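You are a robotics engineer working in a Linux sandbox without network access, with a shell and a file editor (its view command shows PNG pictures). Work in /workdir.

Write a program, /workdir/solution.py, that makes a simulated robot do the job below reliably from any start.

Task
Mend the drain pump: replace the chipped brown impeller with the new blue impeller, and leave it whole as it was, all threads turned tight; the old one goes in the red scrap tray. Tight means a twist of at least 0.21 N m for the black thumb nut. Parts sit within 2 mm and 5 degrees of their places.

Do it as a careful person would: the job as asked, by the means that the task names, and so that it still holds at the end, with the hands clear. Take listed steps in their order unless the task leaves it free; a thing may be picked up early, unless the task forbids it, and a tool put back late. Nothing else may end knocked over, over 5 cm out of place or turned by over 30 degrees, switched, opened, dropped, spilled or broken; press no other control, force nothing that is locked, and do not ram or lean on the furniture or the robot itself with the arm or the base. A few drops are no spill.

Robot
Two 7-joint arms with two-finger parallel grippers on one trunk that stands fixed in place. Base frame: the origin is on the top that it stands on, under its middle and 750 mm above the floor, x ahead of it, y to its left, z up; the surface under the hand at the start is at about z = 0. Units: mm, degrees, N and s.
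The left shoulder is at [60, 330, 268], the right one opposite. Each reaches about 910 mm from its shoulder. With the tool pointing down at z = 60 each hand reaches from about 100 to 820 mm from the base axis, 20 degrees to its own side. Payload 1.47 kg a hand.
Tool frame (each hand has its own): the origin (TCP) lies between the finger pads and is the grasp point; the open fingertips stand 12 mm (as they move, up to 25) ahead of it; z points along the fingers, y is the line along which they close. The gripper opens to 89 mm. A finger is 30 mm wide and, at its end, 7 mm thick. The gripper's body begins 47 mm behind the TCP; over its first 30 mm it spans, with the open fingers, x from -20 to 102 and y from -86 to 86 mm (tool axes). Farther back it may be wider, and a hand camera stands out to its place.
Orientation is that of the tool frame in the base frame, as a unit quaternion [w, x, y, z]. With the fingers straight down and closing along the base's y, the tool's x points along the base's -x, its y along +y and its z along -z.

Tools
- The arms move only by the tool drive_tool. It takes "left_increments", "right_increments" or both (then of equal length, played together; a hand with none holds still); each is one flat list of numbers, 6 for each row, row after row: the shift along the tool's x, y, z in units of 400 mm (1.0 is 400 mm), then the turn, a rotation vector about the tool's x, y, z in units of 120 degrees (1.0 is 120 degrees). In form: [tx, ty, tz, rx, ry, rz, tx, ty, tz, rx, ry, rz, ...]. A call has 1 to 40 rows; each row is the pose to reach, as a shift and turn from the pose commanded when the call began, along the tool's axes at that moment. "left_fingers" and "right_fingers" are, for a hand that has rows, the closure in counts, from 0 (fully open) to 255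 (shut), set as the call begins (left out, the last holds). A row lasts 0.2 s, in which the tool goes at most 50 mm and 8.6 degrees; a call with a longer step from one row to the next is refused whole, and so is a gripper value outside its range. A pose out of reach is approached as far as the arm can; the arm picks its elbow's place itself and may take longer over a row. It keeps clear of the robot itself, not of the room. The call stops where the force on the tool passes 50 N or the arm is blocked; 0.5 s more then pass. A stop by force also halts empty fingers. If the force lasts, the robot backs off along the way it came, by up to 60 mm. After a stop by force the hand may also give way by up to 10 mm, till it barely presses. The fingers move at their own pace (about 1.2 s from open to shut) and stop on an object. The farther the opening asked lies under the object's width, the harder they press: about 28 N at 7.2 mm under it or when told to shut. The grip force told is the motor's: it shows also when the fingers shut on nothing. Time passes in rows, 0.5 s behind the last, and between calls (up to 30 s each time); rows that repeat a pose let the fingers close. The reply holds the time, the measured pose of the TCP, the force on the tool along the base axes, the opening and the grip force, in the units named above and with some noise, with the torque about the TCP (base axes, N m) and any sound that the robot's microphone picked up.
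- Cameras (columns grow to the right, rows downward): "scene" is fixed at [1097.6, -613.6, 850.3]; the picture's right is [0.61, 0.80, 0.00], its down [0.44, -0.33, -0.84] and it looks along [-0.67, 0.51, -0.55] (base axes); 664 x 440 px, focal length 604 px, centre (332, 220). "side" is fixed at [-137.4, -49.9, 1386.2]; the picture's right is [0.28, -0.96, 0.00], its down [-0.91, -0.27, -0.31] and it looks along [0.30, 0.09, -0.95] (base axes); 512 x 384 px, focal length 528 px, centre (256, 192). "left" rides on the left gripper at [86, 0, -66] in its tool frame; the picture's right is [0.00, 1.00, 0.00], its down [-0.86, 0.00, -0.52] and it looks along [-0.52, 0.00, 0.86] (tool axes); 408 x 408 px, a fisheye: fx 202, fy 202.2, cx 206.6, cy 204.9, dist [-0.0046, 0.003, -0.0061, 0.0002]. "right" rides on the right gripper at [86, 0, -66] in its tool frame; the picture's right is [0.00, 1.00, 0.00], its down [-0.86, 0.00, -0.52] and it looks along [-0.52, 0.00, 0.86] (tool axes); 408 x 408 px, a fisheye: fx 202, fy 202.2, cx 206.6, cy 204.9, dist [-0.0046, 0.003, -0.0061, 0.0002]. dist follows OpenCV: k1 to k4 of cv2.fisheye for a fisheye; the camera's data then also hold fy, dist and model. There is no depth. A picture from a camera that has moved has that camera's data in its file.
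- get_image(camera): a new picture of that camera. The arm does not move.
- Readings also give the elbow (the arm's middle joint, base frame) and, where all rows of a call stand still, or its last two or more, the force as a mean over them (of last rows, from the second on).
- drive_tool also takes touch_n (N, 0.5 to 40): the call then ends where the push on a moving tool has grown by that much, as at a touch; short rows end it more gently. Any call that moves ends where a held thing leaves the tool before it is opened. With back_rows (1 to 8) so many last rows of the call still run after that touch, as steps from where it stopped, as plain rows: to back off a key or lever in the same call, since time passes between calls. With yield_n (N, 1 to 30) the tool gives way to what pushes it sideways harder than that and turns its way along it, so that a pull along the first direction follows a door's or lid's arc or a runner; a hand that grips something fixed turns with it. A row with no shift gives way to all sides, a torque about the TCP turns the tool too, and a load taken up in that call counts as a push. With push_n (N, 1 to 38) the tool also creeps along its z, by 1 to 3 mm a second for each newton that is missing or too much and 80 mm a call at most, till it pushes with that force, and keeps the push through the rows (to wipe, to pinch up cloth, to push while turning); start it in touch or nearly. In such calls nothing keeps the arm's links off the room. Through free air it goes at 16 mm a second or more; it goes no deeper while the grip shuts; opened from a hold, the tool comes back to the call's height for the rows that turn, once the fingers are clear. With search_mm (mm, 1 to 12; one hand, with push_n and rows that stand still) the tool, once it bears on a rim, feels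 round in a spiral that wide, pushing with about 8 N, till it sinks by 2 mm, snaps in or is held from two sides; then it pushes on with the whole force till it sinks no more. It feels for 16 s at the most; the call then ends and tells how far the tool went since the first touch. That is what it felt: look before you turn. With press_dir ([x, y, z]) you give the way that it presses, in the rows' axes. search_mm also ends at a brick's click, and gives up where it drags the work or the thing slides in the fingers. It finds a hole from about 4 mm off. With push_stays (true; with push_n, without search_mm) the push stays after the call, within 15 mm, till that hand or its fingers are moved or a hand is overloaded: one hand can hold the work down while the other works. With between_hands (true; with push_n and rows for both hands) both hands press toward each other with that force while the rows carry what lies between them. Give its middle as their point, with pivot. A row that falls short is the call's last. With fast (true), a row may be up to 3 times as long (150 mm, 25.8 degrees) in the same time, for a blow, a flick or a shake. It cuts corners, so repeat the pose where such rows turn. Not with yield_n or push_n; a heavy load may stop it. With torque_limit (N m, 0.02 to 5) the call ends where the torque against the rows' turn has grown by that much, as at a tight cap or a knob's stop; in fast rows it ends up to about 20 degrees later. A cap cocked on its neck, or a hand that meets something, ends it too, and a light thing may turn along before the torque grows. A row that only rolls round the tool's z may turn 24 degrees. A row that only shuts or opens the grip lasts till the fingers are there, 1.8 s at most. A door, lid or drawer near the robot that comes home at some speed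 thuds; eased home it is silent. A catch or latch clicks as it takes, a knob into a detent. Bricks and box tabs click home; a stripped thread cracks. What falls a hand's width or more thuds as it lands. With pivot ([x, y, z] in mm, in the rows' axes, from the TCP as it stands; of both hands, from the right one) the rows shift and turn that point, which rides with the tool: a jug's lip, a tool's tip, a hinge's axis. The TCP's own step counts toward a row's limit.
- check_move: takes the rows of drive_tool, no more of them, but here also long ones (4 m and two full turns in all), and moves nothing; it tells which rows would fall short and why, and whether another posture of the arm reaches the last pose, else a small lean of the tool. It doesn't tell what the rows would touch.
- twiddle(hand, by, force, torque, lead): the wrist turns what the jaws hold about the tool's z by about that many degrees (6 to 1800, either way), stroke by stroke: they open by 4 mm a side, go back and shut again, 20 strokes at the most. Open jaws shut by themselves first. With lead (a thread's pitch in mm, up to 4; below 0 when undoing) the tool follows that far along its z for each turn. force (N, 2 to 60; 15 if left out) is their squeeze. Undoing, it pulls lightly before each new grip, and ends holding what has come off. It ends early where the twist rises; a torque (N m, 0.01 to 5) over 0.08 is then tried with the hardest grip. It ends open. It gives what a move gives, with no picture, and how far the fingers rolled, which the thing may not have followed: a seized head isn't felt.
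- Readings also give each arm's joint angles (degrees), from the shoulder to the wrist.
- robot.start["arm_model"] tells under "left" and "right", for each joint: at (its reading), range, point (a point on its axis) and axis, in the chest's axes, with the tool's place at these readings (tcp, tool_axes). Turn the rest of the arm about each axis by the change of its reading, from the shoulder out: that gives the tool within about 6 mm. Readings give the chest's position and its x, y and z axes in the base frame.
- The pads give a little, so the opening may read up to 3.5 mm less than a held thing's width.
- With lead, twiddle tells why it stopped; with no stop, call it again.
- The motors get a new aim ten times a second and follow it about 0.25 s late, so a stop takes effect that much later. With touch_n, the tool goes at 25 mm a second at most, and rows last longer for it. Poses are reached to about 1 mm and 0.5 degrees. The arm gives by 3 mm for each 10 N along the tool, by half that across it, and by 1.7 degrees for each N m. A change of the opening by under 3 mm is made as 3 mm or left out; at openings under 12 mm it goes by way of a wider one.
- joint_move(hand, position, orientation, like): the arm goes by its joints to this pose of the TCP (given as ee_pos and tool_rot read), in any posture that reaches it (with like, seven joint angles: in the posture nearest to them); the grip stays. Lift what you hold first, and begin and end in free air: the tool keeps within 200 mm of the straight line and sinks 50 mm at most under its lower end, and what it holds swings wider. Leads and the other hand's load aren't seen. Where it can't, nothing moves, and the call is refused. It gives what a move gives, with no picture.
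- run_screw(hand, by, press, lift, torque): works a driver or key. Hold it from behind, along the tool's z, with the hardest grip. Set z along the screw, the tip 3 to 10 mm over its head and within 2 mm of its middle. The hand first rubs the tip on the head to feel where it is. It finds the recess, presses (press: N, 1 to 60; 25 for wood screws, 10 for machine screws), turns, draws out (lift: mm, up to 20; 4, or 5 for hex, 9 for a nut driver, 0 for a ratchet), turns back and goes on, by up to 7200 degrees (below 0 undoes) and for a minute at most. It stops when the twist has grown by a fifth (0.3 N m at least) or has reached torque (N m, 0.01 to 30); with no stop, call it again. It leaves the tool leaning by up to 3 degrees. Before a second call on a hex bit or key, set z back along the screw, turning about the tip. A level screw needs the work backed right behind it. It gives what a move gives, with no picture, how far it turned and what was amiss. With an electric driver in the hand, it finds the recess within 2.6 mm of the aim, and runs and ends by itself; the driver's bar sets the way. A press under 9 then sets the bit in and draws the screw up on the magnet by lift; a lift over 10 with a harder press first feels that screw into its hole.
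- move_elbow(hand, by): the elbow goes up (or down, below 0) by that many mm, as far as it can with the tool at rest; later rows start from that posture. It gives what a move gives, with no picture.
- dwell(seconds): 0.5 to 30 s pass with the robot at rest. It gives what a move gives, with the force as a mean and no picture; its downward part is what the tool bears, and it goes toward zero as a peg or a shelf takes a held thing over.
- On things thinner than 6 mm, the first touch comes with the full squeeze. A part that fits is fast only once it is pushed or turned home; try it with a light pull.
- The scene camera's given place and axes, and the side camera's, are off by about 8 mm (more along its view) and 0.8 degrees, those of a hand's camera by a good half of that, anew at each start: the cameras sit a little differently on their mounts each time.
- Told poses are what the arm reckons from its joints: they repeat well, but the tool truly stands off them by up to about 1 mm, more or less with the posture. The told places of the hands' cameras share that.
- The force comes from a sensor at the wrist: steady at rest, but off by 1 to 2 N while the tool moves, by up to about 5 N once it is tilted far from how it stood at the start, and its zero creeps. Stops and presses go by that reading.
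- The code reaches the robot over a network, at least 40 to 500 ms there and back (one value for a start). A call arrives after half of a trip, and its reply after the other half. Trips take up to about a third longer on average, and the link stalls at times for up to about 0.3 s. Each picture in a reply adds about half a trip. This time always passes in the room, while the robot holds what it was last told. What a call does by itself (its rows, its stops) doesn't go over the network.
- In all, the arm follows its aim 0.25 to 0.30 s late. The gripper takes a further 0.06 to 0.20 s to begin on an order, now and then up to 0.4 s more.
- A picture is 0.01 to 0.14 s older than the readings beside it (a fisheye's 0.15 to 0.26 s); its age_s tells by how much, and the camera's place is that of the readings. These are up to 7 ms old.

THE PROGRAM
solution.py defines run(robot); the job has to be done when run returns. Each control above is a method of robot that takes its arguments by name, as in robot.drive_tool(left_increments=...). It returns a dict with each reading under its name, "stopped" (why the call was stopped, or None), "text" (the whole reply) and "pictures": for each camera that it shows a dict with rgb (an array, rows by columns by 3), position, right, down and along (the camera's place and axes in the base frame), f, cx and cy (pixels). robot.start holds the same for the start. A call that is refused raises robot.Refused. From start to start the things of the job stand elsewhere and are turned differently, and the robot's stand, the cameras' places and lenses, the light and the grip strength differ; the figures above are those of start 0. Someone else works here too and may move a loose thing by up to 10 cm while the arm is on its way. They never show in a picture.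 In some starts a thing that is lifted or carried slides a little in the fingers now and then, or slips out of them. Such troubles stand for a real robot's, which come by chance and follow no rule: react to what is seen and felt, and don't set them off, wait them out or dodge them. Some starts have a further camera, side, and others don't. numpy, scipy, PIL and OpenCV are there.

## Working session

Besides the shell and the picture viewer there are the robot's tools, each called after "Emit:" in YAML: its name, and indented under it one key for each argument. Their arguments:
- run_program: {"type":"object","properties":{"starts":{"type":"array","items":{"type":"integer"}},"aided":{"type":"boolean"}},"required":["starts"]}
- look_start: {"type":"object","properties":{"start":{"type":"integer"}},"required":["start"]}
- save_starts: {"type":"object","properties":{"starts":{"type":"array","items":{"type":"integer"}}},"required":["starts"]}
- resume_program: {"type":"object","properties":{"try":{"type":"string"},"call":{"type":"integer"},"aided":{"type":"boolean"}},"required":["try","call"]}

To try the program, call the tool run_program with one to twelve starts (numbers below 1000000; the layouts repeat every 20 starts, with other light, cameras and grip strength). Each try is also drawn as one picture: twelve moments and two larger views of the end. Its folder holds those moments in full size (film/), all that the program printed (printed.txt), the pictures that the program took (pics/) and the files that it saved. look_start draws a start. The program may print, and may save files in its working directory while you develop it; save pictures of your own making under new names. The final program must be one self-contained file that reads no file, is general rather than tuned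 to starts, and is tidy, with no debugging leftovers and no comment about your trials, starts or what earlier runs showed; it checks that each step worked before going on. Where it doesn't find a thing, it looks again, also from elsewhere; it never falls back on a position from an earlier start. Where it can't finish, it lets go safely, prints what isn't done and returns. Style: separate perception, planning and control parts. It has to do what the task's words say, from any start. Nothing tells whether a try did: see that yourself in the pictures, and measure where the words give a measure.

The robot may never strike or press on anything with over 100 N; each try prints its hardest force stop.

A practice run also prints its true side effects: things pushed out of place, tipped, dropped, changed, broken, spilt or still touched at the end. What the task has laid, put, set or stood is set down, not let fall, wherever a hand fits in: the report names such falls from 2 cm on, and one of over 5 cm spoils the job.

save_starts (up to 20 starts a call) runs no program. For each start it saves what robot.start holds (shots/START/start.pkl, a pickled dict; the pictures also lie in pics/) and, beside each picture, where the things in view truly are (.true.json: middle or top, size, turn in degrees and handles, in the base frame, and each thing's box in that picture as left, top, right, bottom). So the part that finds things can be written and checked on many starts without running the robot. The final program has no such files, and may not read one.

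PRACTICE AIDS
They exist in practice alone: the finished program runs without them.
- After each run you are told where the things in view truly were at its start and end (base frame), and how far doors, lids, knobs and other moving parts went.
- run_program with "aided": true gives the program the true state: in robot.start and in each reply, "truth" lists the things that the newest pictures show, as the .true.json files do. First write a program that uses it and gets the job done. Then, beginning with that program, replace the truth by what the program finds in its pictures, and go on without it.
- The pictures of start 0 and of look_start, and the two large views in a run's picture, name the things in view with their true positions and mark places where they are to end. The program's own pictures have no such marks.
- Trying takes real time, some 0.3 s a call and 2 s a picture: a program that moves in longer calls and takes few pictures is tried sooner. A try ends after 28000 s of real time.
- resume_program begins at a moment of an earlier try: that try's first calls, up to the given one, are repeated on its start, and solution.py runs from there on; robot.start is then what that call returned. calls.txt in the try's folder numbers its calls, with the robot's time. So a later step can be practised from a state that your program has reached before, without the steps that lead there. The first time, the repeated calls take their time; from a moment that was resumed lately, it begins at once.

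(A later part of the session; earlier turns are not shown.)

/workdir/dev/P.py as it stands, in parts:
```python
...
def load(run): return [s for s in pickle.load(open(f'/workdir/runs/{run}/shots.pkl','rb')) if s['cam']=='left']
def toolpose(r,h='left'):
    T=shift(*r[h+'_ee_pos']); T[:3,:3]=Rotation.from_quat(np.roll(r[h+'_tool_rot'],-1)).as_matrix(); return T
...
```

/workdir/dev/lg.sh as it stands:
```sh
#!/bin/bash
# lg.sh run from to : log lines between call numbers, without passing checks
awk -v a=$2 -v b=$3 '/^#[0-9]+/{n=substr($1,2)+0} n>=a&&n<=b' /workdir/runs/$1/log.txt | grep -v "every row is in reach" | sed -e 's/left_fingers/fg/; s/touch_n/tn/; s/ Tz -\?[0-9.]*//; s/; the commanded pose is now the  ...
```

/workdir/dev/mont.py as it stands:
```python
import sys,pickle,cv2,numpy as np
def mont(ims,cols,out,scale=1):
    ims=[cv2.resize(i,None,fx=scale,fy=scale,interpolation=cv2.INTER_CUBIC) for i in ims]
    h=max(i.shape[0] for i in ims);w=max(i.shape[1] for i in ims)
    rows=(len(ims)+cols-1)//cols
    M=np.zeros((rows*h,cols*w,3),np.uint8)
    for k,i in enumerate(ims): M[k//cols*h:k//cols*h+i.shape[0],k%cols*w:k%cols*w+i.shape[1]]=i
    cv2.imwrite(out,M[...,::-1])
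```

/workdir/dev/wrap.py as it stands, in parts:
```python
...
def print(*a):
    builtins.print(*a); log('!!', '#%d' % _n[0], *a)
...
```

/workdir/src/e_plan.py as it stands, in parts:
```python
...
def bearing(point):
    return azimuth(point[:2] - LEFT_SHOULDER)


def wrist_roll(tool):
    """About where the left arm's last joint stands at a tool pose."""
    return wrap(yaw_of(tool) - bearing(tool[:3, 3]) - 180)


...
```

```bash
cd /workdir; cat dev/ik.py; python - <<'E'
import pickle
s=pickle.load(open('shots/0/start.pkl','rb'))
import pprint; pprint.pprint(s['arm_model']['left']); print(s.keys())
E
```

```text
import numpy as np,pickle,json
from scipy.spatial.transform import Rotation as Rot
from scipy.optimize import least_squares
st=pickle.load(open('/workdir/shots/0/start.pkl','rb')); AM=st['arm_model']; CH=np.array([0,0,268.])
def Rz(a): return Rot.from_euler('z',a,degrees=True).as_matrix()
def Ry(a): return Rot.from_euler('y',a,degrees=True).as_matrix()
def down(y): return Rz(y)@np.diag([-1.,1,-1])
def wrap(a,p=360): return (a+p/2)%p-p/2
def fk(m,q):
    T=np.eye(3);t=np.zeros(3);pts=[];axs=[]
    for i in range(7):
        a=np.array(m['axis'][i]);a=a/np.linalg.norm(a);o=np.array(m['point'][i])
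        pts.append(T@o+t+CH);axs.append(T@a)
        Q=Rot.from_rotvec(a*(q[i]-m['at'][i]),degrees=True).as_matrix()
        t=t+T@(o-Q@o);T=T@Q
    return T@m['tcp']+t+CH,T@np.array(m['tool_axes']).T,np.array(pts),np.array(axs)
def ik(m,p,R,like,w=0.02):
    rg=np.array(m['range'])
    def f(q):
        P,Q,_,_=fk(m,q); return np.r_[P-p,Rot.from_matrix(R.T@Q).as_rotvec(degrees=True)*3,w*(q-like)*[5,1,1,0.1,1,0.1,0.1]]
    r=least_squares(f,np.clip(like,rg[:,0]+1,rg[:,1]-1),bounds=(rg[:,0],rg[:,1])); return r.x,np.linalg.norm(r.fun[:6])
if __name__=='__main__':
  np.set_printoptions(precision=0,suppress=True,linewidth=200)
  for x,y,yaw in json.load(open('layouts.json')):
    opts=[]
    for sx,base in((52.5,yaw),(-57.5,yaw+180)):
        rel=np.clip(wrap(-42-base),-45,45); opts.append((abs(wrap(base+rel+42)),sx,wrap(base+rel),rel))
    _,sx,phi,rel=min(opts); t=42
    R=Rz(phi)@Ry(t)@down(180); P=np.array([x,y,0])+Rz(yaw)@[sx,0,72]-R@[15,0,25]
    out=[]
    for like in([100,-40,-120,70,0,130,0],):
      for j7 in(-150,150):
        q,e=ik(AM['right'],P,R,np.array(like[:6]+[j7],float)); out.append((e,q))
    e,q=min(out,key=lambda o:o[0]); print(x,y,yaw,'phi',phi,'rel',rel,q,'%.1f'%e,'elbow',fk(AM['right'],q)[2][3],'wrist',fk(AM['right'],q)[2][5])
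{'at': [36.42, -11.37, 2.44, 111.13, 0.55, 80.11, -141.28],
 'axis': [[0.0, 0.0, -1.0],
          [0.5937, 0.8047, 0.0],
          [0.1587, -0.1171, -0.9804],
          [0.6268, 0.7792, 0.0084],
          [-0.7688, 0.6166, 0.1697],
          [0.6255, 0.7802, -0.0011],
          [-0.0009, 0.0022, 1.0]],
 'point': [[60.0, 330.0, 0.0],
           [60.0, 330.0, 0.0],
           [13.5, 364.3, 287.3],
           [53.6, 332.0, 297.6],
           [326.7, 112.1, 315.9],
           [326.7, 112.1, 315.9],
           [386.1, 64.3, 219.0]],
 'range': [[-175.0, 175.0],
           [-116.0, 118.0],
           [-175.0, 175.0],
           [-3.0, 181.0],
           [-175.0, 175.0],
           [-95.0, 178.0],
           [-175.0, 175.0]],
 'slides': [False, False, False, False, False, False, False],
 'tcp': [386.2, 64.0, 69.2],
 'tool_axes': [[-1.0, 0.0, -0.0009],
               [0.0, 1.0, -0.0022],
               [0.0009, -0.0022, -1.0]]}
dict_keys(['stopped', 'text', 't', 'left_ee_pos', 'left_tool_rot', 'left_contact_force', 'left_torque', 'left_opening', 'left_finger_force', 'left_joint angles', 'left_elbow', 'right_ee_pos', 'right_tool_rot', 'right_contact_force', 'right_torque', 'right_opening', 'right_finger_force', 'right_joint angles', 'right_elbow', 'chest position', 'chest axes', 'pictures', 'arm_model'])
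```

```bash
cd /workdir; for s in 0 1 2 3 5 6 7 8 9 10 11 12; do echo "--- $s"; grep -c "check" runs/015_start$s/log.txt; grep "check" runs/015_start$s/log.txt | grep -v "every row is in reach" | sed -e 's/^#[0-9]* check . [0-9]* //' | sed -e 's/[0-9]\+ mm/N mm/g; s/rows\? [0-9]* to [0-9]*/rows/; s/row [0-9]*/rows/; s/[0-9.]\+ deg[a-z]*/N deg/g' | cut -c1-200 | sort | uniq -c | sort -rn | head -5; done
```

```text
--- 0
90
      3 left hand would fall short: rows, 4, 5, 6, 7, 8, 9, 10, 11, 12, 13, 14, 15, 16, 17, 18, 19, 20, 21, 22, 23, 24, 25 (row 3: joint 1 at its end (1 is at the shoulder); short by 7.N mm and N deg; another
      2 left hand would fall short: rows, 4, 5, 6, 7, 8, 9, 10, 11, 12, 13, 14, 15, 16, 17, 18, 19, 20, 21, 22, 23, 24, 25, 26, 27, 28, 29 (row 3: joint 1 at its end (1 is at the shoulder); short by 6.N mm an
      2 left hand would fall short: rows, 3, 4, 5, 6, 7, 8, 9, 10, 11, 12, 13, 14, 15, 16, 17 (row 2: joint 1 at its end (1 is at the shoulder); short by 12.N mm and N deg; another posture of the arm reaches 
      2 left hand would fall short: rows, 13, 14, 15, 16, 17, 18, 19, 20, 21, 22, 23, 24, 25, 26 (row 12: joint 1 at its end (1 is at the shoulder); short by 11.N mm and N deg; another posture of the arm reac
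      1 left hand would fall short: rows, 9, 10, 11, 12, 13, 14, 15, 16, 17, 18, 19 (row 8: joint 1 at its end (1 is at the shoulder); short by 30.N mm and N deg; another posture of the arm reaches the last p
--- 1
68
      2 left hand would fall short: rows, 15, 16, 17, 18 (row 14: joint 7 at its end (1 is at the shoulder); short by 0.N mm and N deg; another posture of the arm reaches the last pose)
      1 left hand would fall short: rows, 27, 28, 29, 30, 31 (row 26: joint 7 at its end (1 is at the shoulder); short by 0.N mm and N deg; another posture of the arm reaches the last pose)
      1 left hand would fall short: rows, 27, 28, 29, 30 (row 26: joint 7 at its end (1 is at the shoulder); short by 0.N mm and N deg; another posture of the arm reaches the last pose)
      1 left hand would fall short: rows, 27, 28, 29 (row 26: joint 7 at its end (1 is at the shoulder); short by 3.N mm and N deg; another posture of the arm reaches the last pose)
      1 left hand would fall short: rows, 18, 19, 20, 21, 22, 23 (row 17: joint 2, 7 at its end (1 is at the shoulder); short by 11.N mm and N deg; another posture of the arm reaches the last pose)
--- 2
69
      1 left hand would fall short: rows, 27, 28, 29, 30, 31 (row 26: joint 7 at its end (1 is at the shoulder); short by 0.N mm and N deg; another posture of the arm reaches the last pose)
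      1 left hand would fall short: rows, 27, 28, 29, 30 (row 26: joint 7 at its end (1 is at the shoulder); short by 0.N mm and N deg; another posture of the arm reaches the last pose)
      1 left hand would fall short: rows, 27, 28, 29 (row 26: joint 7 at its end (1 is at the shoulder); short by 3.N mm and N deg; another posture of the arm reaches the last pose)
      1 left hand would fall short: rows, 21, 22 (row 20: joint 2, 4 at its end (1 is at the shoulder); short by 23.N mm and N deg; another posture of the arm reaches the last pose)
      1 left hand would fall short: rows, 19, 20, 21, 22, 23, 24, 25, 26 (row 18: joint 2, 7 at its end (1 is at the shoulder); short by 11.N mm and N deg; another posture of the arm reaches the last pose)
--- 3
84
      4 left hand would fall short: rows, 27, 28, 29 (row 26: joint 7 at its end (1 is at the shoulder); short by 2.N mm and N deg; another posture of the arm reaches the last pose)
      3 left hand would fall short: rows, 15, 16, 17, 18 (row 14: joint 7 at its end (1 is at the shoulder); short by 6.N mm and N deg; another posture of the arm reaches the last pose)
      2 left hand would fall short: rows, 14, 15, 16, 17, 18, 19 (row 13: joint 1 at its end (1 is at the shoulder); short by 19.N mm and N deg; another posture of the arm reaches the last pose)
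      1 left hand would fall short: rows, 27, 28, 29 (row 26: joint 7 at its end (1 is at the shoulder); short by 3.N mm and N deg; another posture of the arm reaches the last pose)
      1 left hand would fall short: rows, 15, 16, 17, 18 (row 14: joint 7 at its end (1 is at the shoulder); short by 7.N mm and N deg; another posture of the arm reaches the last pose)
--- 5
80
      4 left hand would fall short: rows, 15, 16, 17, 18, 19, 20, 21, 22, 23 (row 14: joint 7 at its end (1 is at the shoulder); short by 0.N mm and N deg; another posture of the arm reaches the last pose)
      3 left hand would fall short: rows, 15, 16, 17, 18, 19, 20 (row 14: joint 7 at its end (1 is at the shoulder); short by 0.N mm and N deg; another posture of the arm reaches the last pose)
      3 left hand would fall short: rows, 15, 16, 17, 18, 19 (row 14: joint 7 at its end (1 is at the shoulder); short by 0.N mm and N deg; another posture of the arm reaches the last pose)
      2 left hand would fall short: rows, 27, 28, 29, 30, 31 (row 26: joint 7 at its end (1 is at the shoulder); short by 0.N mm and N deg; another posture of the arm reaches the last pose)
      2 left hand would fall short: rows, 15, 16, 17, 18, 19, 20, 21, 22 (row 14: joint 7 at its end (1 is at the shoulder); short by 0.N mm and N deg; another posture of the arm reaches the last pose)
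--- 6
78
      2 left hand would fall short: rows, 27, 28, 29, 30, 31 (row 26: joint 7 at its end (1 is at the shoulder); short by 0.N mm and N deg; another posture of the arm reaches the last pose)
      2 left hand would fall short: rows, 27, 28, 29 (row 26: joint 7 at its end (1 is at the shoulder); short by 4.N mm and N deg; another posture of the arm reaches the last pose)
      2 left hand would fall short: rows, 15, 16, 17, 18, 19, 20, 21, 22, 23, 24, 25 (row 14: joint 7 at its end (1 is at the shoulder); short by 0.N mm and N deg; another posture of the arm reaches the last 
      2 left hand would fall short: rows, 15, 16, 17, 18 (row 14: joint 7 at its end (1 is at the shoulder); short by 0.N mm and N deg; another posture of the arm reaches the last pose)
      1 left hand would fall short: rows, 21, 22, 23, 24, 25, 26 (row 20: joint 2, 7 at its end (1 is at the shoulder); short by 14.N mm and N deg; another posture of the arm reaches the last pose)
--- 7
53
      1 left hand would fall short: rows, 27, 28, 29 (row 26: joint 7 at its end (1 is at the shoulder); short by 2.N mm and N deg; another posture of the arm reaches the last pose)
      1 left hand would fall short: rows, 15, 16, 17, 18, 19, 20, 21, 22 (row 14: joint 7 at its end (1 is at the shoulder); short by 0.N mm and N deg; another posture of the arm reaches the last pose)
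      1 left hand would fall short: rows, 15, 16, 17, 18, 19 (row 14: joint 7 at its end (1 is at the shoulder); short by 0.N mm and N deg; another posture of the arm reaches the last pose)
      1 == check that the first thumb nut is still tight #293 w1675
--- 8
138
     10 left hand would fall short: rows, 19, 20 (row 18: joint 2, 4 at its end (1 is at the shoulder); short by 9.N mm and N deg; another posture of the arm reaches the last pose)
      6 left hand would fall short: rows, 24, 25, 26, 27 (row 23: the arm would meet the robot's body; short by 6.N mm and N deg; another posture of the arm reaches the last pose)
      5 left hand would fall short: rows, 25, 26 (row 24: joint 2, 4 at its end (1 is at the shoulder); short by 10.N mm and N deg; another posture of the arm reaches the last pose)
      5 left hand would fall short: rows, 23, 24 (row 22: joint 2, 4 at its end (1 is at the shoulder); short by 10.N mm and N deg; another posture of the arm reaches the last pose)
      5 left hand would fall short: rows, 21, 22 (row 20: joint 2, 4 at its end (1 is at the shoulder); short by 10.N mm and N deg; another posture of the arm reaches the last pose)
--- 9
90
      4 left hand would fall short: rows, 15, 16, 17, 18, 19, 20, 21, 22, 23 (row 14: joint 7 at its end (1 is at the shoulder); short by 0.N mm and N deg; another posture of the arm reaches the last pose)
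      3 left hand would fall short: rows, 15, 16, 17, 18, 19, 20, 21, 22, 23, 24 (row 14: joint 7 at its end (1 is at the shoulder); short by 0.N mm and N deg; another posture of the arm reaches the last pose
      3 left hand would fall short: rows, 15, 16, 17, 18, 19, 20, 21, 22 (row 14: joint 7 at its end (1 is at the shoulder); short by 0.N mm and N deg; another posture of the arm reaches the last pose)
      2 left hand would fall short: rows, 15, 16, 17, 18, 19, 20, 21, 22, 23, 24, 25 (row 14: joint 7 at its end (1 is at the shoulder); short by 0.N mm and N deg; another posture of the arm reaches the last 
      2 left hand would fall short: rows, 15, 16, 17, 18, 19, 20, 21 (row 14: joint 7 at its end (1 is at the shoulder); short by 0.N mm and N deg; another posture of the arm reaches the last pose)
--- 10
70
      3 left hand would fall short: rows, 15, 16, 17, 18, 19, 20, 21, 22, 23 (row 14: joint 7 at its end (1 is at the shoulder); short by 0.N mm and N deg; another posture of the arm reaches the last pose)
      2 left hand would fall short: rows, 15, 16, 17, 18, 19, 20, 21, 22, 23, 24 (row 14: joint 7 at its end (1 is at the shoulder); short by 0.N mm and N deg; another posture of the arm reaches the last pose
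      2 left hand would fall short: rows, 15, 16, 17, 18 (row 14: joint 7 at its end (1 is at the shoulder); short by 0.N mm and N deg; another posture of the arm reaches the last pose)
      1 left hand would fall short: rows, 27, 28, 29, 30, 31 (row 26: joint 7 at its end (1 is at the shoulder); short by 0.N mm and N deg; another posture of the arm reaches the last pose)
      1 left hand would fall short: rows, 27, 28, 29, 30 (row 26: joint 7 at its end (1 is at the shoulder); short by 0.N mm and N deg; another posture of the arm reaches the last pose)
--- 11
61
      3 left hand would fall short: rows, 15, 16, 17, 18, 19, 20, 21, 22, 23 (row 14: joint 7 at its end (1 is at the shoulder); short by 0.N mm and N deg; another posture of the arm reaches the last pose)
      2 left hand would fall short: rows, 15, 16, 17, 18, 19, 20, 21, 22, 23, 24, 25 (row 14: joint 7 at its end (1 is at the shoulder); short by 0.N mm and N deg; another posture of the arm reaches the last 
      1 left hand would fall short: rows, 27, 28, 29, 30 (row 26: joint 7 at its end (1 is at the shoulder); short by 0.N mm and N deg; another posture of the arm reaches the last pose)
      1 left hand would fall short: rows, 27, 28, 29 (row 26: joint 7 at its end (1 is at the shoulder); short by 4.N mm and N deg; another posture of the arm reaches the last pose)
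      1 left hand would fall short: rows, 15, 16, 17, 18, 19, 20, 21, 22, 23, 24 (row 14: joint 7 at its end (1 is at the shoulder); short by 1.N mm and N deg; another posture of the arm reaches the last pose
--- 12
67
      2 left hand would fall short: rows, 27, 28, 29, 30, 31 (row 26: joint 7 at its end (1 is at the shoulder); short by 0.N mm and N deg; another posture of the arm reaches the last pose)
      2 left hand would fall short: rows, 27, 28, 29 (row 26: joint 7 at its end (1 is at the shoulder); short by 3.N mm and N deg; another posture of the arm reaches the last pose)
      2 left hand would fall short: rows, 15, 16, 17, 18, 19, 20, 21, 22, 23, 24, 25 (row 14: joint 7 at its end (1 is at the shoulder); short by 0.N mm and N deg; another posture of the arm reaches the last 
      1 left hand would fall short: rows, 27, 28, 29, 30, 31 (row 26: joint 7 at its end (1 is at the shoulder); short by 2.N mm and N deg; another posture of the arm reaches the last pose)
      1 left hand would fall short: rows, 27, 28, 29 (row 26: joint 7 at its end (1 is at the shoulder); short by 4.N mm and N deg; another posture of the arm reaches the last pose)
```

```bash
cd /workdir/dev; cat > t10.py <<'E'
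from P import *
for run in sys.argv[1:]:
    print(run)
    for i,s in enumerate(load(run)):
        r=s['read']; T=toolpose(r); q=np.array(r['left_joint angles'])
        if i%3==0: print(i,s['tag'],T[:3,3].round(0),'b%d'%bearing(T[:3,3]),q.round(0),'est %d'%wrist_roll(T),'elbow',np.round(r['left_elbow']))
E
python t10.py 015_start8 015_start3 015_start7
```

```text
015_start8
0 #6 [ 300. -110.  310.] b-61 [  37.    5.   26.   98.   -2.   77. -117.] est -118 elbow [103. 269. 556.]
3 #14 [  54. -136.  168.] b-90 [ 48.   5.  43. 123.  -4.  54.  60.] est 57 elbow [ 74. 260. 557.]
6 #23 [190.  80. 229.] b-62 [ 41. -41.  18. 150.  13.  70.  81.] est 92 elbow [-67. 418. 523.]
9 #30 [207.  35.  88.] b-63 [ 46. -13.  19. 156.   7.  36.  58.] est 63 elbow [ 36. 331. 565.]
12 #45 [ 121. -183.  173.] b-83 [ 61.  13.  24. 112.  -6.  57.  97.] est 91 elbow [ 96. 222. 543.]
15 #69 [197. -45. 124.] b-69 [ 53.  -4.  17. 140.   2.  44.  68.] est 69 elbow [ 64. 299. 564.]
18 #80 [ 207. -115.  173.] b-71 [ 46.   4.  26. 122.  -2.  54.  66.] est 65 elbow [ 89. 266. 557.]
21 #100 [225. 120.  88.] b-51 [ 43. -27.  11. 168.   8.  39.  46.] est 52 elbow [-11. 382. 553.]
24 #116 [ 297. -255.  107.] b-67 [ 55.  39.  18.  83. -13.  59.  75.] est 67 elbow [176. 137. 463.]
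27 #147 [150. 296. 312.] b-20 [ 48. -81.  -8. 150.  -8. 111.  43.] est 20 elbow [-125.  542.  365.]
30 #179 [300. 130. 310.] b-39 [122. -65. -46. 129. -42. 103. -94.] est -140 elbow [223. 523. 425.]
33 #189 [358. -30.  65.] b-50 [ 159.  -53. -101.  124.  -62.   63.  -36.] est -77 elbow [302. 369. 437.]
36 #198 [289. -30.  86.] b-57 [157. -40. -96. 133. -51.  55.  94.] est 57 elbow [257. 358. 490.]
39 #205 [416.   3. 232.] b-42 [144. -35. -87. 111. -37.  75. 100.] est 72 elbow [226. 384. 509.]
42 #213 [ 323. -109.   65.] b-59 [ 175.  -56. -104.  114.  -62.   66.   67.] est 27 elbow [314. 300. 421.]
45 #223 [217. 297. 238.] b-12 [ 73. -88. -30. 158. -32. 107. 152.] est 101 elbow [  2. 617. 321.]
48 #255 [ -14. -121.  209.] b-99 [ 69.  -1.  30. 121.   1.  60. -21.] est -20 elbow [ 49. 284. 562.]
51 #264 [ -48. -181.   28.] b-101 [ 88.  28.  15. 116. -12.  37. 102.] est 94 elbow [ 54. 147. 503.]
54 #296 [ 300. -110.  310.] b-61 [  69.    4.   -8.   98.    1.   77. -119.] est -118 elbow [ 93. 264. 556.]
57 #304 [ -55. -180.   86.] b-102 [ 70.  25.  35. 115. -20.  46. 116.] est 102 elbow [ 87. 168. 516.]
60 #317 [217. 229. 105.] b-32 [ 61. -66. -38. 178. -37.  68. 150.] est 122 elbow [-34. 565. 424.]
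63 #345 [300. 130. 309.] b-39 [  62.  -34.  -16.  133.   -9.   80. -130.] est -140 elbow [ 14. 447. 538.]
66 #354 [ -50. -181.   65.] b-102 [ 68.  28.  37. 115. -24.  44. 110.] est 93 elbow [ 98. 156. 507.]
69 #366 [216. 296. 239.] b-12 [ 60. -81. -26. 160. -26. 100. 141.] est 102 elbow [-62. 586. 359.]
72 #399 [ -14. -123.  209.] b-99 [ 70.  -1.  29. 121.   1.  60. -21.] est -20 elbow [ 50. 284. 562.]
75 #408 [ -49. -181.   28.] b-102 [ 88.  28.  14. 116. -11.  37. 102.] est 94 elbow [ 52. 147. 502.]
78 #440 [ 300. -110.  309.] b-61 [  69.    4.   -8.   99.    1.   77. -119.] est -118 elbow [ 93. 264. 556.]
81 #448 [ -55. -180.   86.] b-102 [ 70.  25.  35. 115. -19.  46. 116.] est 102 elbow [ 87. 168. 516.]
84 #461 [216. 230. 106.] b-32 [ 61. -67. -38. 178. -38.  69. 150.] est 122 elbow [-34. 569. 419.]
87 #487 [300. 130. 310.] b-39 [  63.  -35.  -18.  133.  -10.   81. -130.] est -140 elbow [ 18. 450. 537.]
015_start3
0 #6 [ 300. -110.  309.] b-61 [  51.    4.   11.   98.   -1.   77. -118.] est -118 elbow [ 99. 266. 556.]
3 #15 [ 228. -243.  168.] b-73 [74. 27.  0. 90. -0. 62. 55.] est 54 elbow [111. 156. 504.]
6 #24 [194.  22. 230.] b-66 [ 80. -27. -11. 142.  -6.  65.  72.] est 66 elbow [ 54. 417. 553.]
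9 #31 [244.  26.  89.] b-58 [ 79.  -8. -20. 151.  -5.  36.  62.] est 58 elbow [ 80. 325. 565.]
12 #46 [ 286. -260.  175.] b-69 [64. 35.  7. 78. -4. 68. 78.] est 75 elbow [146. 138. 479.]
15 #62 [ 375. -196.  172.] b-59 [55. 30.  5. 85. -3. 65. 67.] est 65 elbow [167. 169. 494.]
18 #86 [318. -79.  80.] b-57 [ 47.  15.  11. 125.  -4.  40.  61.] est 57 elbow [139. 231. 537.]
21 #104 [  75. -121.  107.] b-88 [ 61.   7.  28. 131.  -5.  42.  62.] est 58 elbow [ 79. 246. 553.]
24 #121 [ 328. -229.  152.] b-64 [ 81.  35. -22.  84.  14.  64. -88.] est -79 elbow [112. 128. 480.]
27 #143 [203. 224.  90.] b-36 [ 63. -68. -40. 181. -41.  67.  94.] est 66 elbow [-26. 574. 415.]
30 #153 [244.  26.  94.] b-58 [114. -15. -56. 150. -19.  39.  73.] est 58 elbow [119. 355. 559.]
33 #164 [ 329. -230.  157.] b-64 [ 92.  39. -39.  82.  26.  68.  85.] est 100 elbow [ 85. 113. 470.]
36 #181 [ 326. -227.  152.] b-64 [ 93.  38. -39.  84.  25.  66.  84.] est 98 elbow [ 83. 114. 472.]
39 #205 [301. 130. 309.] b-39 [126. -69. -46. 128. -45. 106. -90.] est -140 elbow [244. 519. 406.]
42 #222 [ 326. -228.  152.] b-64 [105.  49. -61.  82.  44.  74.  75.] est 98 elbow [ 43.  88. 440.]
45 #247 [ 326. -228.  152.] b-64 [ 106.   50.  -62.   82.   45.   75. -106.] est -81 elbow [ 40.  85. 436.]
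48 #273 [ 326. -228.  152.] b-64 [ 105.   50.  -62.   82.   44.   74. -106.] est -81 elbow [ 41.  87. 439.]
51 #299 [252. -94. 230.] b-65 [ 98.  -1. -32. 117.  -1.  63.  36.] est 35 elbow [ 82. 287. 562.]
54 #306 [ 301. -145.   88.] b-63 [ 98.  27. -38. 112.  22.  48.  48.] est 63 elbow [ 68. 156. 510.]
57 #316 [ 326. -227.  157.] b-64 [ 93.  38. -40.  84.  26.  67.  83.] est 98 elbow [ 81. 114. 472.]
60 #334 [ 326. -227.  152.] b-64 [ 93.  39. -39.  84.  25.  66.  84.] est 98 elbow [ 82. 114. 472.]
63 #358 [300. 129. 310.] b-39 [126. -69. -46. 128. -45. 106. -90.] est -140 elbow [244. 518. 407.]
66 #377 [ 326. -227.  151.] b-64 [105.  49. -60.  83.  43.  73.  74.] est 98 elbow [ 43.  89. 442.]
69 #411 [300. 130. 310.] b-39 [ 105.  -52.  -43.  131.  -32.   92. -105.] est -140 elbow [149. 520. 479.]
72 #420 [266.  -2.  73.] b-58 [ 93.   1. -34. 145.   2.  34.  62.] est 63 elbow [ 87. 278. 560.]
75 #430 [ 326. -226.  121.] b-64 [ 90.  39. -34.  87.  24.  61.  84.] est 98 elbow [ 90. 113. 470.]
78 #450 [ 326. -226.  153.] b-64 [ 89.  37. -33.  84.  21.  66.  86.] est 97 elbow [ 93. 121. 477.]
81 #475 [ 325. -228.  153.] b-64 [ 85.  35. -28.  84.  17.  65. -92.] est -82 elbow [102. 125. 480.]
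015_start7
0 #6 [ 299. -110.  310.] b-61 [  34.    5.   28.   99.   -2.   77. -117.] est -118 elbow [103. 270. 556.]
3 #14 [  71. -157.  168.] b-88 [ 50.   9.  40. 119.  -7.  54.  62.] est 56 elbow [ 89. 244. 551.]
6 #23 [160.  53. 230.] b-70 [ 50. -37.  17. 148.  11.  69.  60.] est 70 elbow [-40. 424. 532.]
9 #30 [197.   8.  88.] b-67 [ 50.  -9.  18. 152.   4.  36.  34.] est 36 elbow [ 51. 316. 565.]
12 #47 [ 181. -217.  175.] b-77 [ 54.  22.  27. 100. -11.  61.  11.] est 3 elbow [131. 191. 522.]
15 #64 [ 178. -107.  172.] b-74 [ 56.   1.  19. 126.  -0.  54.  76.] est 75 elbow [ 76. 277. 560.]
18 #88 [ 265. -255.   87.] b-70 [ 58.  38.  16.  88. -12.  55. 138.] est 130 elbow [164. 134. 466.]
21 #105 [ 338. -241.  107.] b-64 [ 47.  41.  23.  82. -17.  61.  74.] est 64 elbow [200. 147. 457.]
24 #122 [ 179. -166.  152.] b-76 [-39. -35. 106. 112.  38.  63. 136.] est 162 elbow [-47. 178. 500.]
27 #143 [174. 184.  90.] b-52 [102. -90. -64. 176. -63.  92. 158.] est 112 elbow [167. 607. 292.]
30 #153 [196.   7.  94.] b-67 [156. -84. -78. 144. -77.  92.  91.] est 37 elbow [346. 403. 309.]
33 #164 [ 180. -165.  157.] b-76 [123.  18. -50. 114.  17.  56. -25.] est -12 elbow [ 27. 205. 536.]
36 #181 [ 179. -165.  152.] b-76 [120.  17. -47. 115.  16.  54. -24.] est -12 elbow [ 32. 206. 537.]
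39 #189 [ 405. -241.  100.] b-58 [ 87.  58. -50.  67.  43.  73.  47.] est 66 elbow [113.  66. 394.]
42 #199 [ 180. -165.  186.] b-76 [138.  23. -69. 112.  25.  62.  44.] est 62 elbow [ -5. 206. 531.]
45 #211 [ 289. -105.   80.] b-62 [118.  30. -59. 121.  36.  48.  37.] est 62 elbow [ 19. 158. 507.]
48 #222 [ 181. -218.  159.] b-77 [115.  28. -44. 100.  22.  62. -11.] est 3 elbow [ 21. 159. 509.]
51 #238 [ 181. -217.  178.] b-77 [68. 20. 11. 99. -4. 61.  6.] est 3 elbow [107. 187. 525.]
54 #254 [ 265. -255.   91.] b-70 [ 69.  37.   2.  88.  -2.  55. 132.] est 130 elbow [137. 126. 470.]
57 #262 [ 300. -196.   28.] b-65 [ 55.  36.  12. 102. -10.  43.  74.] est 67 elbow [174. 147. 473.]
60 #276 [ 179. -107.  178.] b-74 [ 55.   0.  20. 125.  -0.  54.  76.] est 75 elbow [ 74. 279. 561.]
63 #296 [ 181. -217.  172.] b-77 [ 39.  27.  46. 100. -22.  63.  18.] est 3 elbow [165. 197. 512.]
```

```bash
cd /workdir; dev/lg.sh 015_start3 150 200 230; echo ....; dev/lg.sh 015_start3 244 290 230
```

```text
#150 t603 w921 drive L15  -> [181.4 25.5 94.3] y179.9 t179.8 F [-0.4, 0.3, 0.0] op 61.6 J7 84  
#151 pic29 motor 326,-227,59 -146 0; blue 250,26,18 130 0; cover 141,-143,26 156 0; nut 388,-79,9 168 0; nut 238,-125,9 -149 0; brown 262,258,14 45 0
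#152 t606 w923 drive L7  -> [243.9 26.5 94.1] y-180.0 t179.8 F [-0.1, 0.3, 0.1] op 61.6 J7 73  
#153 pic30 motor 326,-227,59 -146 0; blue 250,26,18 130 0; cover 141,-143,26 156 0; nut 388,-79,9 168 0; nut 238,-125,9 -149 0; brown 262,258,14 45 0
  * sight_part blue impeller[[251, 27, 10]] 0.0s
  * find_part blue impeller[249.8 26.4 8.0] y40.4 t0.0ag 0.78 0.74 0.6s
#155 t609 w926 drive L11 fg=79.0 -> [250.1 26.3 72.9] y-139.8 t180.0 F [-0.3, 0.2, 0.4] op 61.6 J7 105  
#156 pic31 motor 326,-227,59 -146 0; blue 250,26,18 130 0; cover 141,-143,26 156 0; nut 388,-79,9 168 0; nut 238,-125,9 -149 0; brown 262,258,14 45 0
  * follow_part blue impeller[249.9 26.4 8.0] y40.3 t0.0ag 0.77 0.74 0.75 0.2s
#157 t612 w929 drive L8 tn=6.0 -> [250.4 26.5 35.1] y-139.8 t179.9 F [-0.3, 0.3, 0.1] op 61.6 J7 92  
#158 t614 w931 drive L1 fg=255.0 -> [250.4 26.5 35.2] y-139.8 t180.0 F [-0.5, 0.2, 0.7] op 45.6 J7 92  
#159 pic32 motor 326,-227,59 -146 0; blue 250,26,18 130 0; cover 141,-143,26 156 0; nut 388,-79,9 168 0; nut 238,-125,9 -149 0
  * find_in_hand blue impeller slid=False [-0.5 -0.2 27.2] y179.9 t180.0 -> [-0.2 -0.2 27.2] y-179.7 t179.0 ag 0.70 world [250.1 26.5 8.0] y40.0 t1.0 0.1s
#160 t615 w933 drive L4 tn=8.0 -> [249.8 26.6 50.4] y-139.8 t180.0 F [-0.1, 0.2, 0.0] op 45.6 J7 98  
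#162 t620 w938 drive L20  -> [318.9 -195.6 124.3] y-143.3 t179.2 F [-0.4, 0.5, 0.1] op 45.6 J7 83  
#163 t622 w941 drive L8  -> [328.6 -229.6 156.7] y-143.7 t179.2 F [-0.1, 0.2, -0.3] op 45.6 J7 85  
#164 pic33 motor 326,-227,59 -146 0; blue 328,-230,133 126 1; cover 141,-143,26 156 0; nut 388,-79,9 168 0; nut 238,-125,9 -149 0
  * find_in_hand blue impeller slid=True [-0.2 -0.2 27.2] y0.3 t179.0 -> [-0.2 -0.4 33.1] y0.0 t178.7 ag 0.70 world [327.8 -229.7 123.7] y-143.8 t0.5 0.1s
  * follow_pump [325.7 -226.8 0.0] y-146.0 t0.0ag 0.84 0.1s
#165 t624 w944 drive L7 tn=3.5 -> [326.5 -226.1 126.4] y-146.2 t178.8 F [-0.1, 0.3, 0.1] op 45.6 J7 81  
#166 pic34 motor 326,-227,59 -146 0; blue 326,-227,103 124 1; cover 141,-143,26 156 0; nut 388,-79,9 168 0; nut 238,-125,9 -149 0
  * find_in_hand blue impeller slid=True [-0.2 -0.4 33.1] y0.0 t178.7 -> [-0.2 -0.1 33.4] y-0.1 t178.4 ag 0.70 world [325.8 -226.6 93.0] y-146.1 t0.4 0.1s
  * follow_pump [325.9 -227.2 0.0] y-145.9 t0.0ag 0.81 0.1s
#167 t626 w946 drive L2  -> [327.1 -226.2 125.2] y-146.0 t178.4 F [-0.2, 0.2, -0.1] op 45.6 J7 81  
#168 t630 w950 drive L24 tn=16.0 -> [327.6 -226.5 116.4] y-146.2 t178.6 F [-0.4, 0.2, 0.7] op 45.6 J7 80  row 18: TOUCH
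#169 t631 w951 drive L1 fg=79.0 -> [327.6 -226.5 116.3] y-146.2 t178.6 F [-0.4, 0.2, 0.5] op 61.6 J7 80  
#170 t632 w952 drive L4  -> [327.9 -225.8 153.7] y-146.0 t178.5 F [-0.2, 0.2, -0.1] op 61.6 J7 82  
#172 t634 w953 drive L6 fg=79.0 -> [326.1 -227.1 151.7] y-146.0 t179.7 F [-0.3, 0.2, 0.0] op 61.6 J7 83  
#173 pic35 motor 326,-227,59 -146 0; blue 327,-227,93 124 2; cover 141,-143,26 156 0; nut 388,-79,9 168 0; nut 238,-125,9 -149 0
  * follow_pump [326.0 -226.7 0.0] y-146.0 t0.0ag 0.83 0.1s
  * find_on_pegs blue impeller 10.9ag 0.65 0.1s
#174 t636 w955 drive L1 fg=255.0 -> [326.1 -227.1 151.6] y-146.0 t179.7 F [-0.2, 0.2, 0.0] op 0.0 J7 83  
#175 t637 w956 drive L3  -> [326.6 -226.4 134.1] y-146.0 t179.7 F [-0.3, 0.1, 0.2] op 0.0 J7 83  
#176 t639 w958 drive L14 tn=3.5 -> [326.6 -226.7 126.6] y-146.0 t179.7 F [-0.7, 0.4, 0.6] op 0.0 J7 82  row 7: TOUCH
#177 t642 w962 drive L10 push_n=38.0 -> [329.5 -230.7 125.1] y-145.7 t179.0 F [-5.6, 9.3, 37.8] op 0.0 J7 82  
#178 t643 w964 drive L3  -> [326.2 -227.2 127.9] y-146.1 t179.9 F [-0.3, 0.1, 0.2] op 0.0 J7 83  
#180 t645 w966 drive L6 fg=79.0 -> [326.5 -226.8 152.1] y-146.0 t179.7 F [-0.2, 0.1, 0.2] op 61.3 J7 84  
#181 pic36 motor 326,-227,59 -146 0; blue 326,-227,90 124 1; cover 141,-143,26 156 0; nut 388,-79,9 168 0; nut 238,-125,9 -149 0
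  * follow_pump [326.2 -226.8 0.0] y-146.0 t0.0ag 0.84 0.1s
  * find_on_pegs blue impeller 8.4ag 0.74 0.1s
#183 t647 w968 drive L6 fg=79.0 -> [326.5 -226.8 152.1] y-146.0 t179.7 F [-0.3, 0.2, 0.4] op 61.3 J7 84  
#184 pic37 motor 326,-227,59 -146 0; blue 326,-227,90 124 1; cover 141,-143,26 156 0; nut 388,-79,9 168 0; nut 238,-125,9 -149 0
  * follow_pump [326.2 -226.7 0.0] y-146.0 t0.0ag 0.84 0.1s
  * find_on_pegs blue impeller 8.4ag 0.74 0.1s
#185 t652 w972 drive L18  -> [330.0 141.0 339.5] y-145.2 t179.9 F [0.0, 0.1, 0.0] op 61.3 J7 93  
#186 t656 w974 joint R0 position=[429.98, -184.52, 289.78] like=[80.0, -45.0, -70.0, 130.0, 0.0, 92.0, 62.0] -> [429.4 -183.7 289.7] y-169.8 t135.0 F [-0.1, -1.4, 1.2] op 13.2 J7 8  
#188 t661 w978 drive L20  -> [330.2 140.3 339.4] y76.2 t179.7 F [-0.3, 0.3, -0.1] op 61.3 J7 -22  
#189 t662 w979 drive L5  -> [330.0 140.3 339.4] y63.2 t179.7 F [-0.2, 0.3, 0.0] op 61.3 J7 -33  
#190 t664 w980 drive R7  -> [381.1 -193.2 160.2] y-170.2 t134.9 F [-0.2, -1.1, 1.1] op 13.2 J7 6  
#191 t669 w984 drive R24 tn=3.5 -> [382.2 -193.2 100.5] y-170.3 t134.9 F [-0.2, -1.2, 1.8] op 13.2 J7 5  row 23: TOUCH
#192 t672 w987 drive R10 push_n=32.0 press_dir=[0.71, 0.0, 0.71] push_stays=1.0 -> [382.4 -192.9 100.4] y-170.2 t134.5 F [-5.8, -3.9, 30.1] op 13.2 J7 5  
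#193 check l 19 left hand would fall short: row 13, 14, 15, 16, 17, 18, 19 (row 13: joint 1 at its end (1 is at the shoulder); short by 19.0 mm and 1.0 degrees; another posture of the arm reaches the last pose)
!! #193 Trying to fit the blue impeller: the hand can't get at the blue impeller.
#194 t675 w990 drive L11 tn=12.0 -> [329.4 140.9 389.4] y63.2 t179.6 F [-0.3, 0.3, -0.3] op 61.3 J7 -34 RF [-5.7, -4.2, 30.1] 
#195 t676 w991 drive R2  -> [381.3 -193.0 105.4] y-170.2 t135.0 F [0.0, -1.2, 1.2] op 13.2 J7 5  
#196 t680 w995 drive R17  -> [521.5 -169.3 247.0] y-170.2 t135.2 F [0.0, -1.2, 1.0] op 13.2 J7 8  
#197 t685 w998 drive L20  -> [330.5 140.6 339.3] y-160.5 t179.9 F [-0.4, 0.2, 0.1] op 61.3 J7 79  
#198 t686 w1000 drive L5  -> [330.0 140.7 339.1] y-145.3 t179.8 F [-0.1, 0.0, 0.2] op 61.3 J7 92  
#199 t688 w1000 drive R4  -> [520.8 -170.4 271.7] y-170.3 t135.1 F [0.2, -1.2, 0.8] op 13.2 J7 10  
#200 t692 w1003 joint R0 position=[326.0, -755.0, 347.0] like=[115.0, -20.0, -172.0, 70.0, 0.0, 105.0, 0.0] -> [326.3 -754.7 346.5] y122.5 t164.8 F [0.0, -0.8, 1.1] op 13.2 J7 3  
....
#244 check l 18 left hand would fall short: row 14, 15, 16, 17, 18 (row 14: joint 7 at its end (1 is at the shoulder); short by 7.0 mm and 78.0 degrees; another posture of the arm reaches the last pose)
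#246 t792 w1094 drive L17 fg=79.0 -> [325.5 -228.4 152.4] y33.8 t179.9 F [-0.4, 0.3, 0.3] op 60.8 J7 -105  
#247 pic45 motor 326,-227,59 -146 0; blue 326,-227,88 124 3; cover 141,-143,26 156 0; nut 388,-79,9 168 0; nut 238,-125,9 -149 0; brown 262,258,14 45 0
  * follow_pump [325.8 -227.2 0.0] y-146.0 t0.0ag 0.84 0.1s
  * find_on_pegs blue impeller 7.3ag 0.59 0.1s
#248 t794 w1096 drive L1 fg=255.0 -> [325.6 -228.3 152.4] y33.8 t179.9 F [-0.9, 0.6, -0.1] op 0.0 J7 -105  
#249 t796 w1097 drive L4  -> [326.4 -227.3 131.1] y33.8 t179.9 F [-0.2, 0.3, -0.2] op 0.0 J7 -106  
#250 t796 w1098 drive L2  -> [325.5 -227.3 131.2] y33.8 t179.9 F [-0.4, 0.1, 0.3] op 0.0 J7 -106  
#251 t798 w1100 drive L12 tn=3.5 -> [325.5 -227.4 122.5] y33.8 t180.0 F [0.1, 0.2, 0.7] op 0.0 J7 -106  row 6: TOUCH
#252 t801 w1103 drive L10 push_n=38.0 -> [326.9 -228.9 121.5] y33.8 t179.8 F [-10.0, 14.3, 36.9] op 0.0 J7 -106  
#253 t802 w1105 drive L3  -> [325.6 -227.4 128.7] y33.8 t179.9 F [-0.5, 0.2, 0.2] op 0.0 J7 -106  
#254 check l 29 left hand would fall short: row 26, 27, 28, 29 (row 26: joint 7 at its end (1 is at the shoulder); short by 2.0 mm and 51.0 degrees; another posture of the arm reaches the last pose)
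#256 t804 w1107 drive L6 fg=79.0 -> [325.3 -227.3 151.5] y34.3 t180.0 F [-0.1, 0.4, 0.1] op 61.6 J7 -104  
#257 pic46 motor 326,-227,59 -146 0; blue 327,-227,88 124 4; cover 141,-143,26 156 0; nut 388,-79,9 168 0; nut 238,-125,9 -149 0; brown 262,258,14 45 0
  * follow_pump [326.0 -227.2 0.0] y-146.2 t0.0ag 0.83 0.1s
  * find_on_pegs blue impeller 6.4ag 0.54 0.1s
#259 t809 w1111 drive L20 fg=79.0 -> [326.6 -227.1 152.5] y172.9 t179.7 F [-0.1, 0.2, 0.2] op 61.6 J7 27  
#260 t812 w1113 drive L9 fg=79.0 -> [326.0 -226.9 152.2] y-146.3 t179.7 F [-0.1, 0.1, 0.5] op 61.6 J7 67  
#261 pic47 motor 326,-227,59 -146 0; blue 327,-227,88 124 4; cover 141,-143,26 156 0; nut 388,-79,9 168 0; nut 238,-125,9 -149 0
  * follow_pump [325.9 -226.8 0.0] y-146.1 t0.0ag 0.83 0.1s
  * find_on_pegs blue impeller 6.0ag 0.55 0.1s
#262 t816 w1116 drive L18  -> [328.9 140.4 340.1] y-145.0 t179.8 F [-0.3, 0.4, 0.1] op 61.6 J7 32  
#263 t818 w1118 joint R0 position=[430.61, -196.48, 289.78] like=[80.0, -45.0, -70.0, 130.0, 0.0, 92.0, 62.0] -> [430.0 -196.1 290.3] y178.0 t135.2 F [0.2, -1.3, 0.8] op 13.2 J7 57  
#265 t823 w1121 drive L20  -> [329.6 139.8 339.8] y76.1 t179.8 F [-0.4, 0.2, 0.2] op 61.6 J7 -98  
#266 t825 w1122 drive L5  -> [329.6 139.4 339.9] y63.3 t179.8 F [-0.1, 0.4, 0.3] op 61.6 J7 -111  
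#267 t827 w1124 drive R7  -> [381.0 -195.6 159.8] y178.0 t135.0 F [0.0, -1.1, 1.2] op 13.2 J7 57  
#268 t832 w1127 drive R24 tn=3.5 -> [381.1 -194.7 100.7] y178.0 t134.9 F [0.0, -1.2, 1.9] op 13.2 J7 56  row 22: TOUCH
#269 t834 w1130 drive R10 push_n=32.0 press_dir=[0.71, -0.0, 0.71] push_stays=1.0 -> [381.2 -193.9 100.3] y178.1 t134.3 F [-5.9, -5.9, 31.2] op 13.7 J7 56  
#271 t839 w1136 drive L18 fg=79.0 -> [326.2 -227.6 152.5] y34.2 t179.8 F [-0.2, 0.1, 0.3] op 61.6 J7 -105 RF [-6.0, -5.6, 31.4] 
#272 t840 w1136 drive L1 tn=6.0 -> [326.1 -227.5 152.0] y33.7 t179.9 F [-0.3, 0.3, 0.3] op 61.6 J7 -105 RF [-6.1, -5.9, 31.4] 
#273 pic48 motor 326,-227,59 -146 0; blue 327,-227,88 124 4; cover 141,-143,26 156 0; nut 388,-79,9 168 0; nut 238,-125,9 -149 0; brown 262,258,14 45 0
  * follow_pump [326.1 -227.3 0.0] y-145.9 t0.0ag 0.83 0.1s
  * find_on_pegs blue impeller 6.7ag 0.56 0.1s
#274 t842 w1140 drive L10 tn=6.0 -> [325.8 -227.8 106.0] y34.2 t179.8 F [0.2, 0.3, 0.4] op 61.6 J7 -106 RF [-6.0, -5.8, 31.2] 
#275 t844 w1143 drive L1 fg=255.0 -> [325.9 -227.9 106.4] y34.2 t179.8 F [-0.3, 0.4, 2.6] op 46.5 J7 -106 RF [-6.0, -6.2, 33.9] 
#276 t849 w1149 drive L20  -> [326.0 -227.3 135.9] y34.2 t179.8 F [-0.3, 0.5, -0.3] op 45.6 J7 -105 RF [-6.1, -5.7, 31.4] 
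#277 t850 w1150 drive L4  -> [325.7 -227.6 142.4] y34.2 t179.8 F [-0.2, 0.1, -0.2] op 45.6 J7 -105 RF [-6.1, -5.4, 31.5] 
#278 t852 w1152 drive L5 tn=8.0 -> [326.3 -227.4 162.4] y34.2 t179.8 F [-0.3, 0.2, -0.3] op 45.6 J7 -105 RF [-6.0, -5.6, 31.6] 
#279 t853 w1153 drive R2  -> [381.4 -195.4 103.9] y177.7 t134.8 F [-0.1, -1.3, 1.5] op 13.2 J7 56  
#280 t857 w1157 drive R17  -> [522.8 -200.2 244.9] y177.6 t134.8 F [0.0, -1.2, 1.1] op 13.2 J7 45  
!! #280 Trying to fit the blue impeller: the blue impeller stood 6.7 mm above its seat.
#281 t860 w1159 drive L10 tn=12.0 -> [326.3 -227.6 212.4] y34.2 t179.8 F [-0.2, 0.4, -0.1] op 45.6 J7 -102  
#283 t864 w1164 drive L20  -> [297.8 -120.7 81.0] y105.8 t179.7 F [-0.5, 0.3, -0.2] op 14.3 J7 -49  row 20: the held thing left the tool
!! #283 Trying to fit the blue impeller: the blue impeller slipped out of the fingers.
#284 t867 w1166 drive L11 tn=12.0 -> [297.5 -120.7 130.4] y105.7 t179.7 F [-0.1, 0.4, 0.1] op 0.0 J7 -47  
#285 t872 w1170 drive L20  -> [329.2 140.3 340.1] y-145.1 t179.7 F [0.0, -0.1, 0.3] op 0.0 J7 28  
#286 t873 w1170 drive L1  -> [329.2 140.2 340.0] y-145.1 t179.8 F [-0.1, 0.2, 0.1] op 0.0 J7 28  
#287 t874 w1171 drive R4  -> [522.6 -200.1 290.1] y177.6 t134.9 F [0.0, -0.8, 1.3] op 13.2 J7 43  
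#288 t877 w1174 joint R0 position=[326.0, -755.0, 347.0] like=[115.0, -20.0, -172.0, 70.0, 0.0, 105.0, 0.0] -> [327.1 -754.2 346.6] y122.5 t165.0 F [-0.1, -0.6, 1.0] op 13.2 J7 3  
#289 t881 w1178 drive L20  -> [310.9 -22.3 309.9] y75.2 t179.9 F [0.1, 0.4, 0.2] op 0.0 J7 -70  
#290 t884 w1180 drive L13  -> [299.6 -109.5 309.5] y0.1 t179.7 F [0.0, 0.1, 0.2] op 0.0 J7 -127  
```

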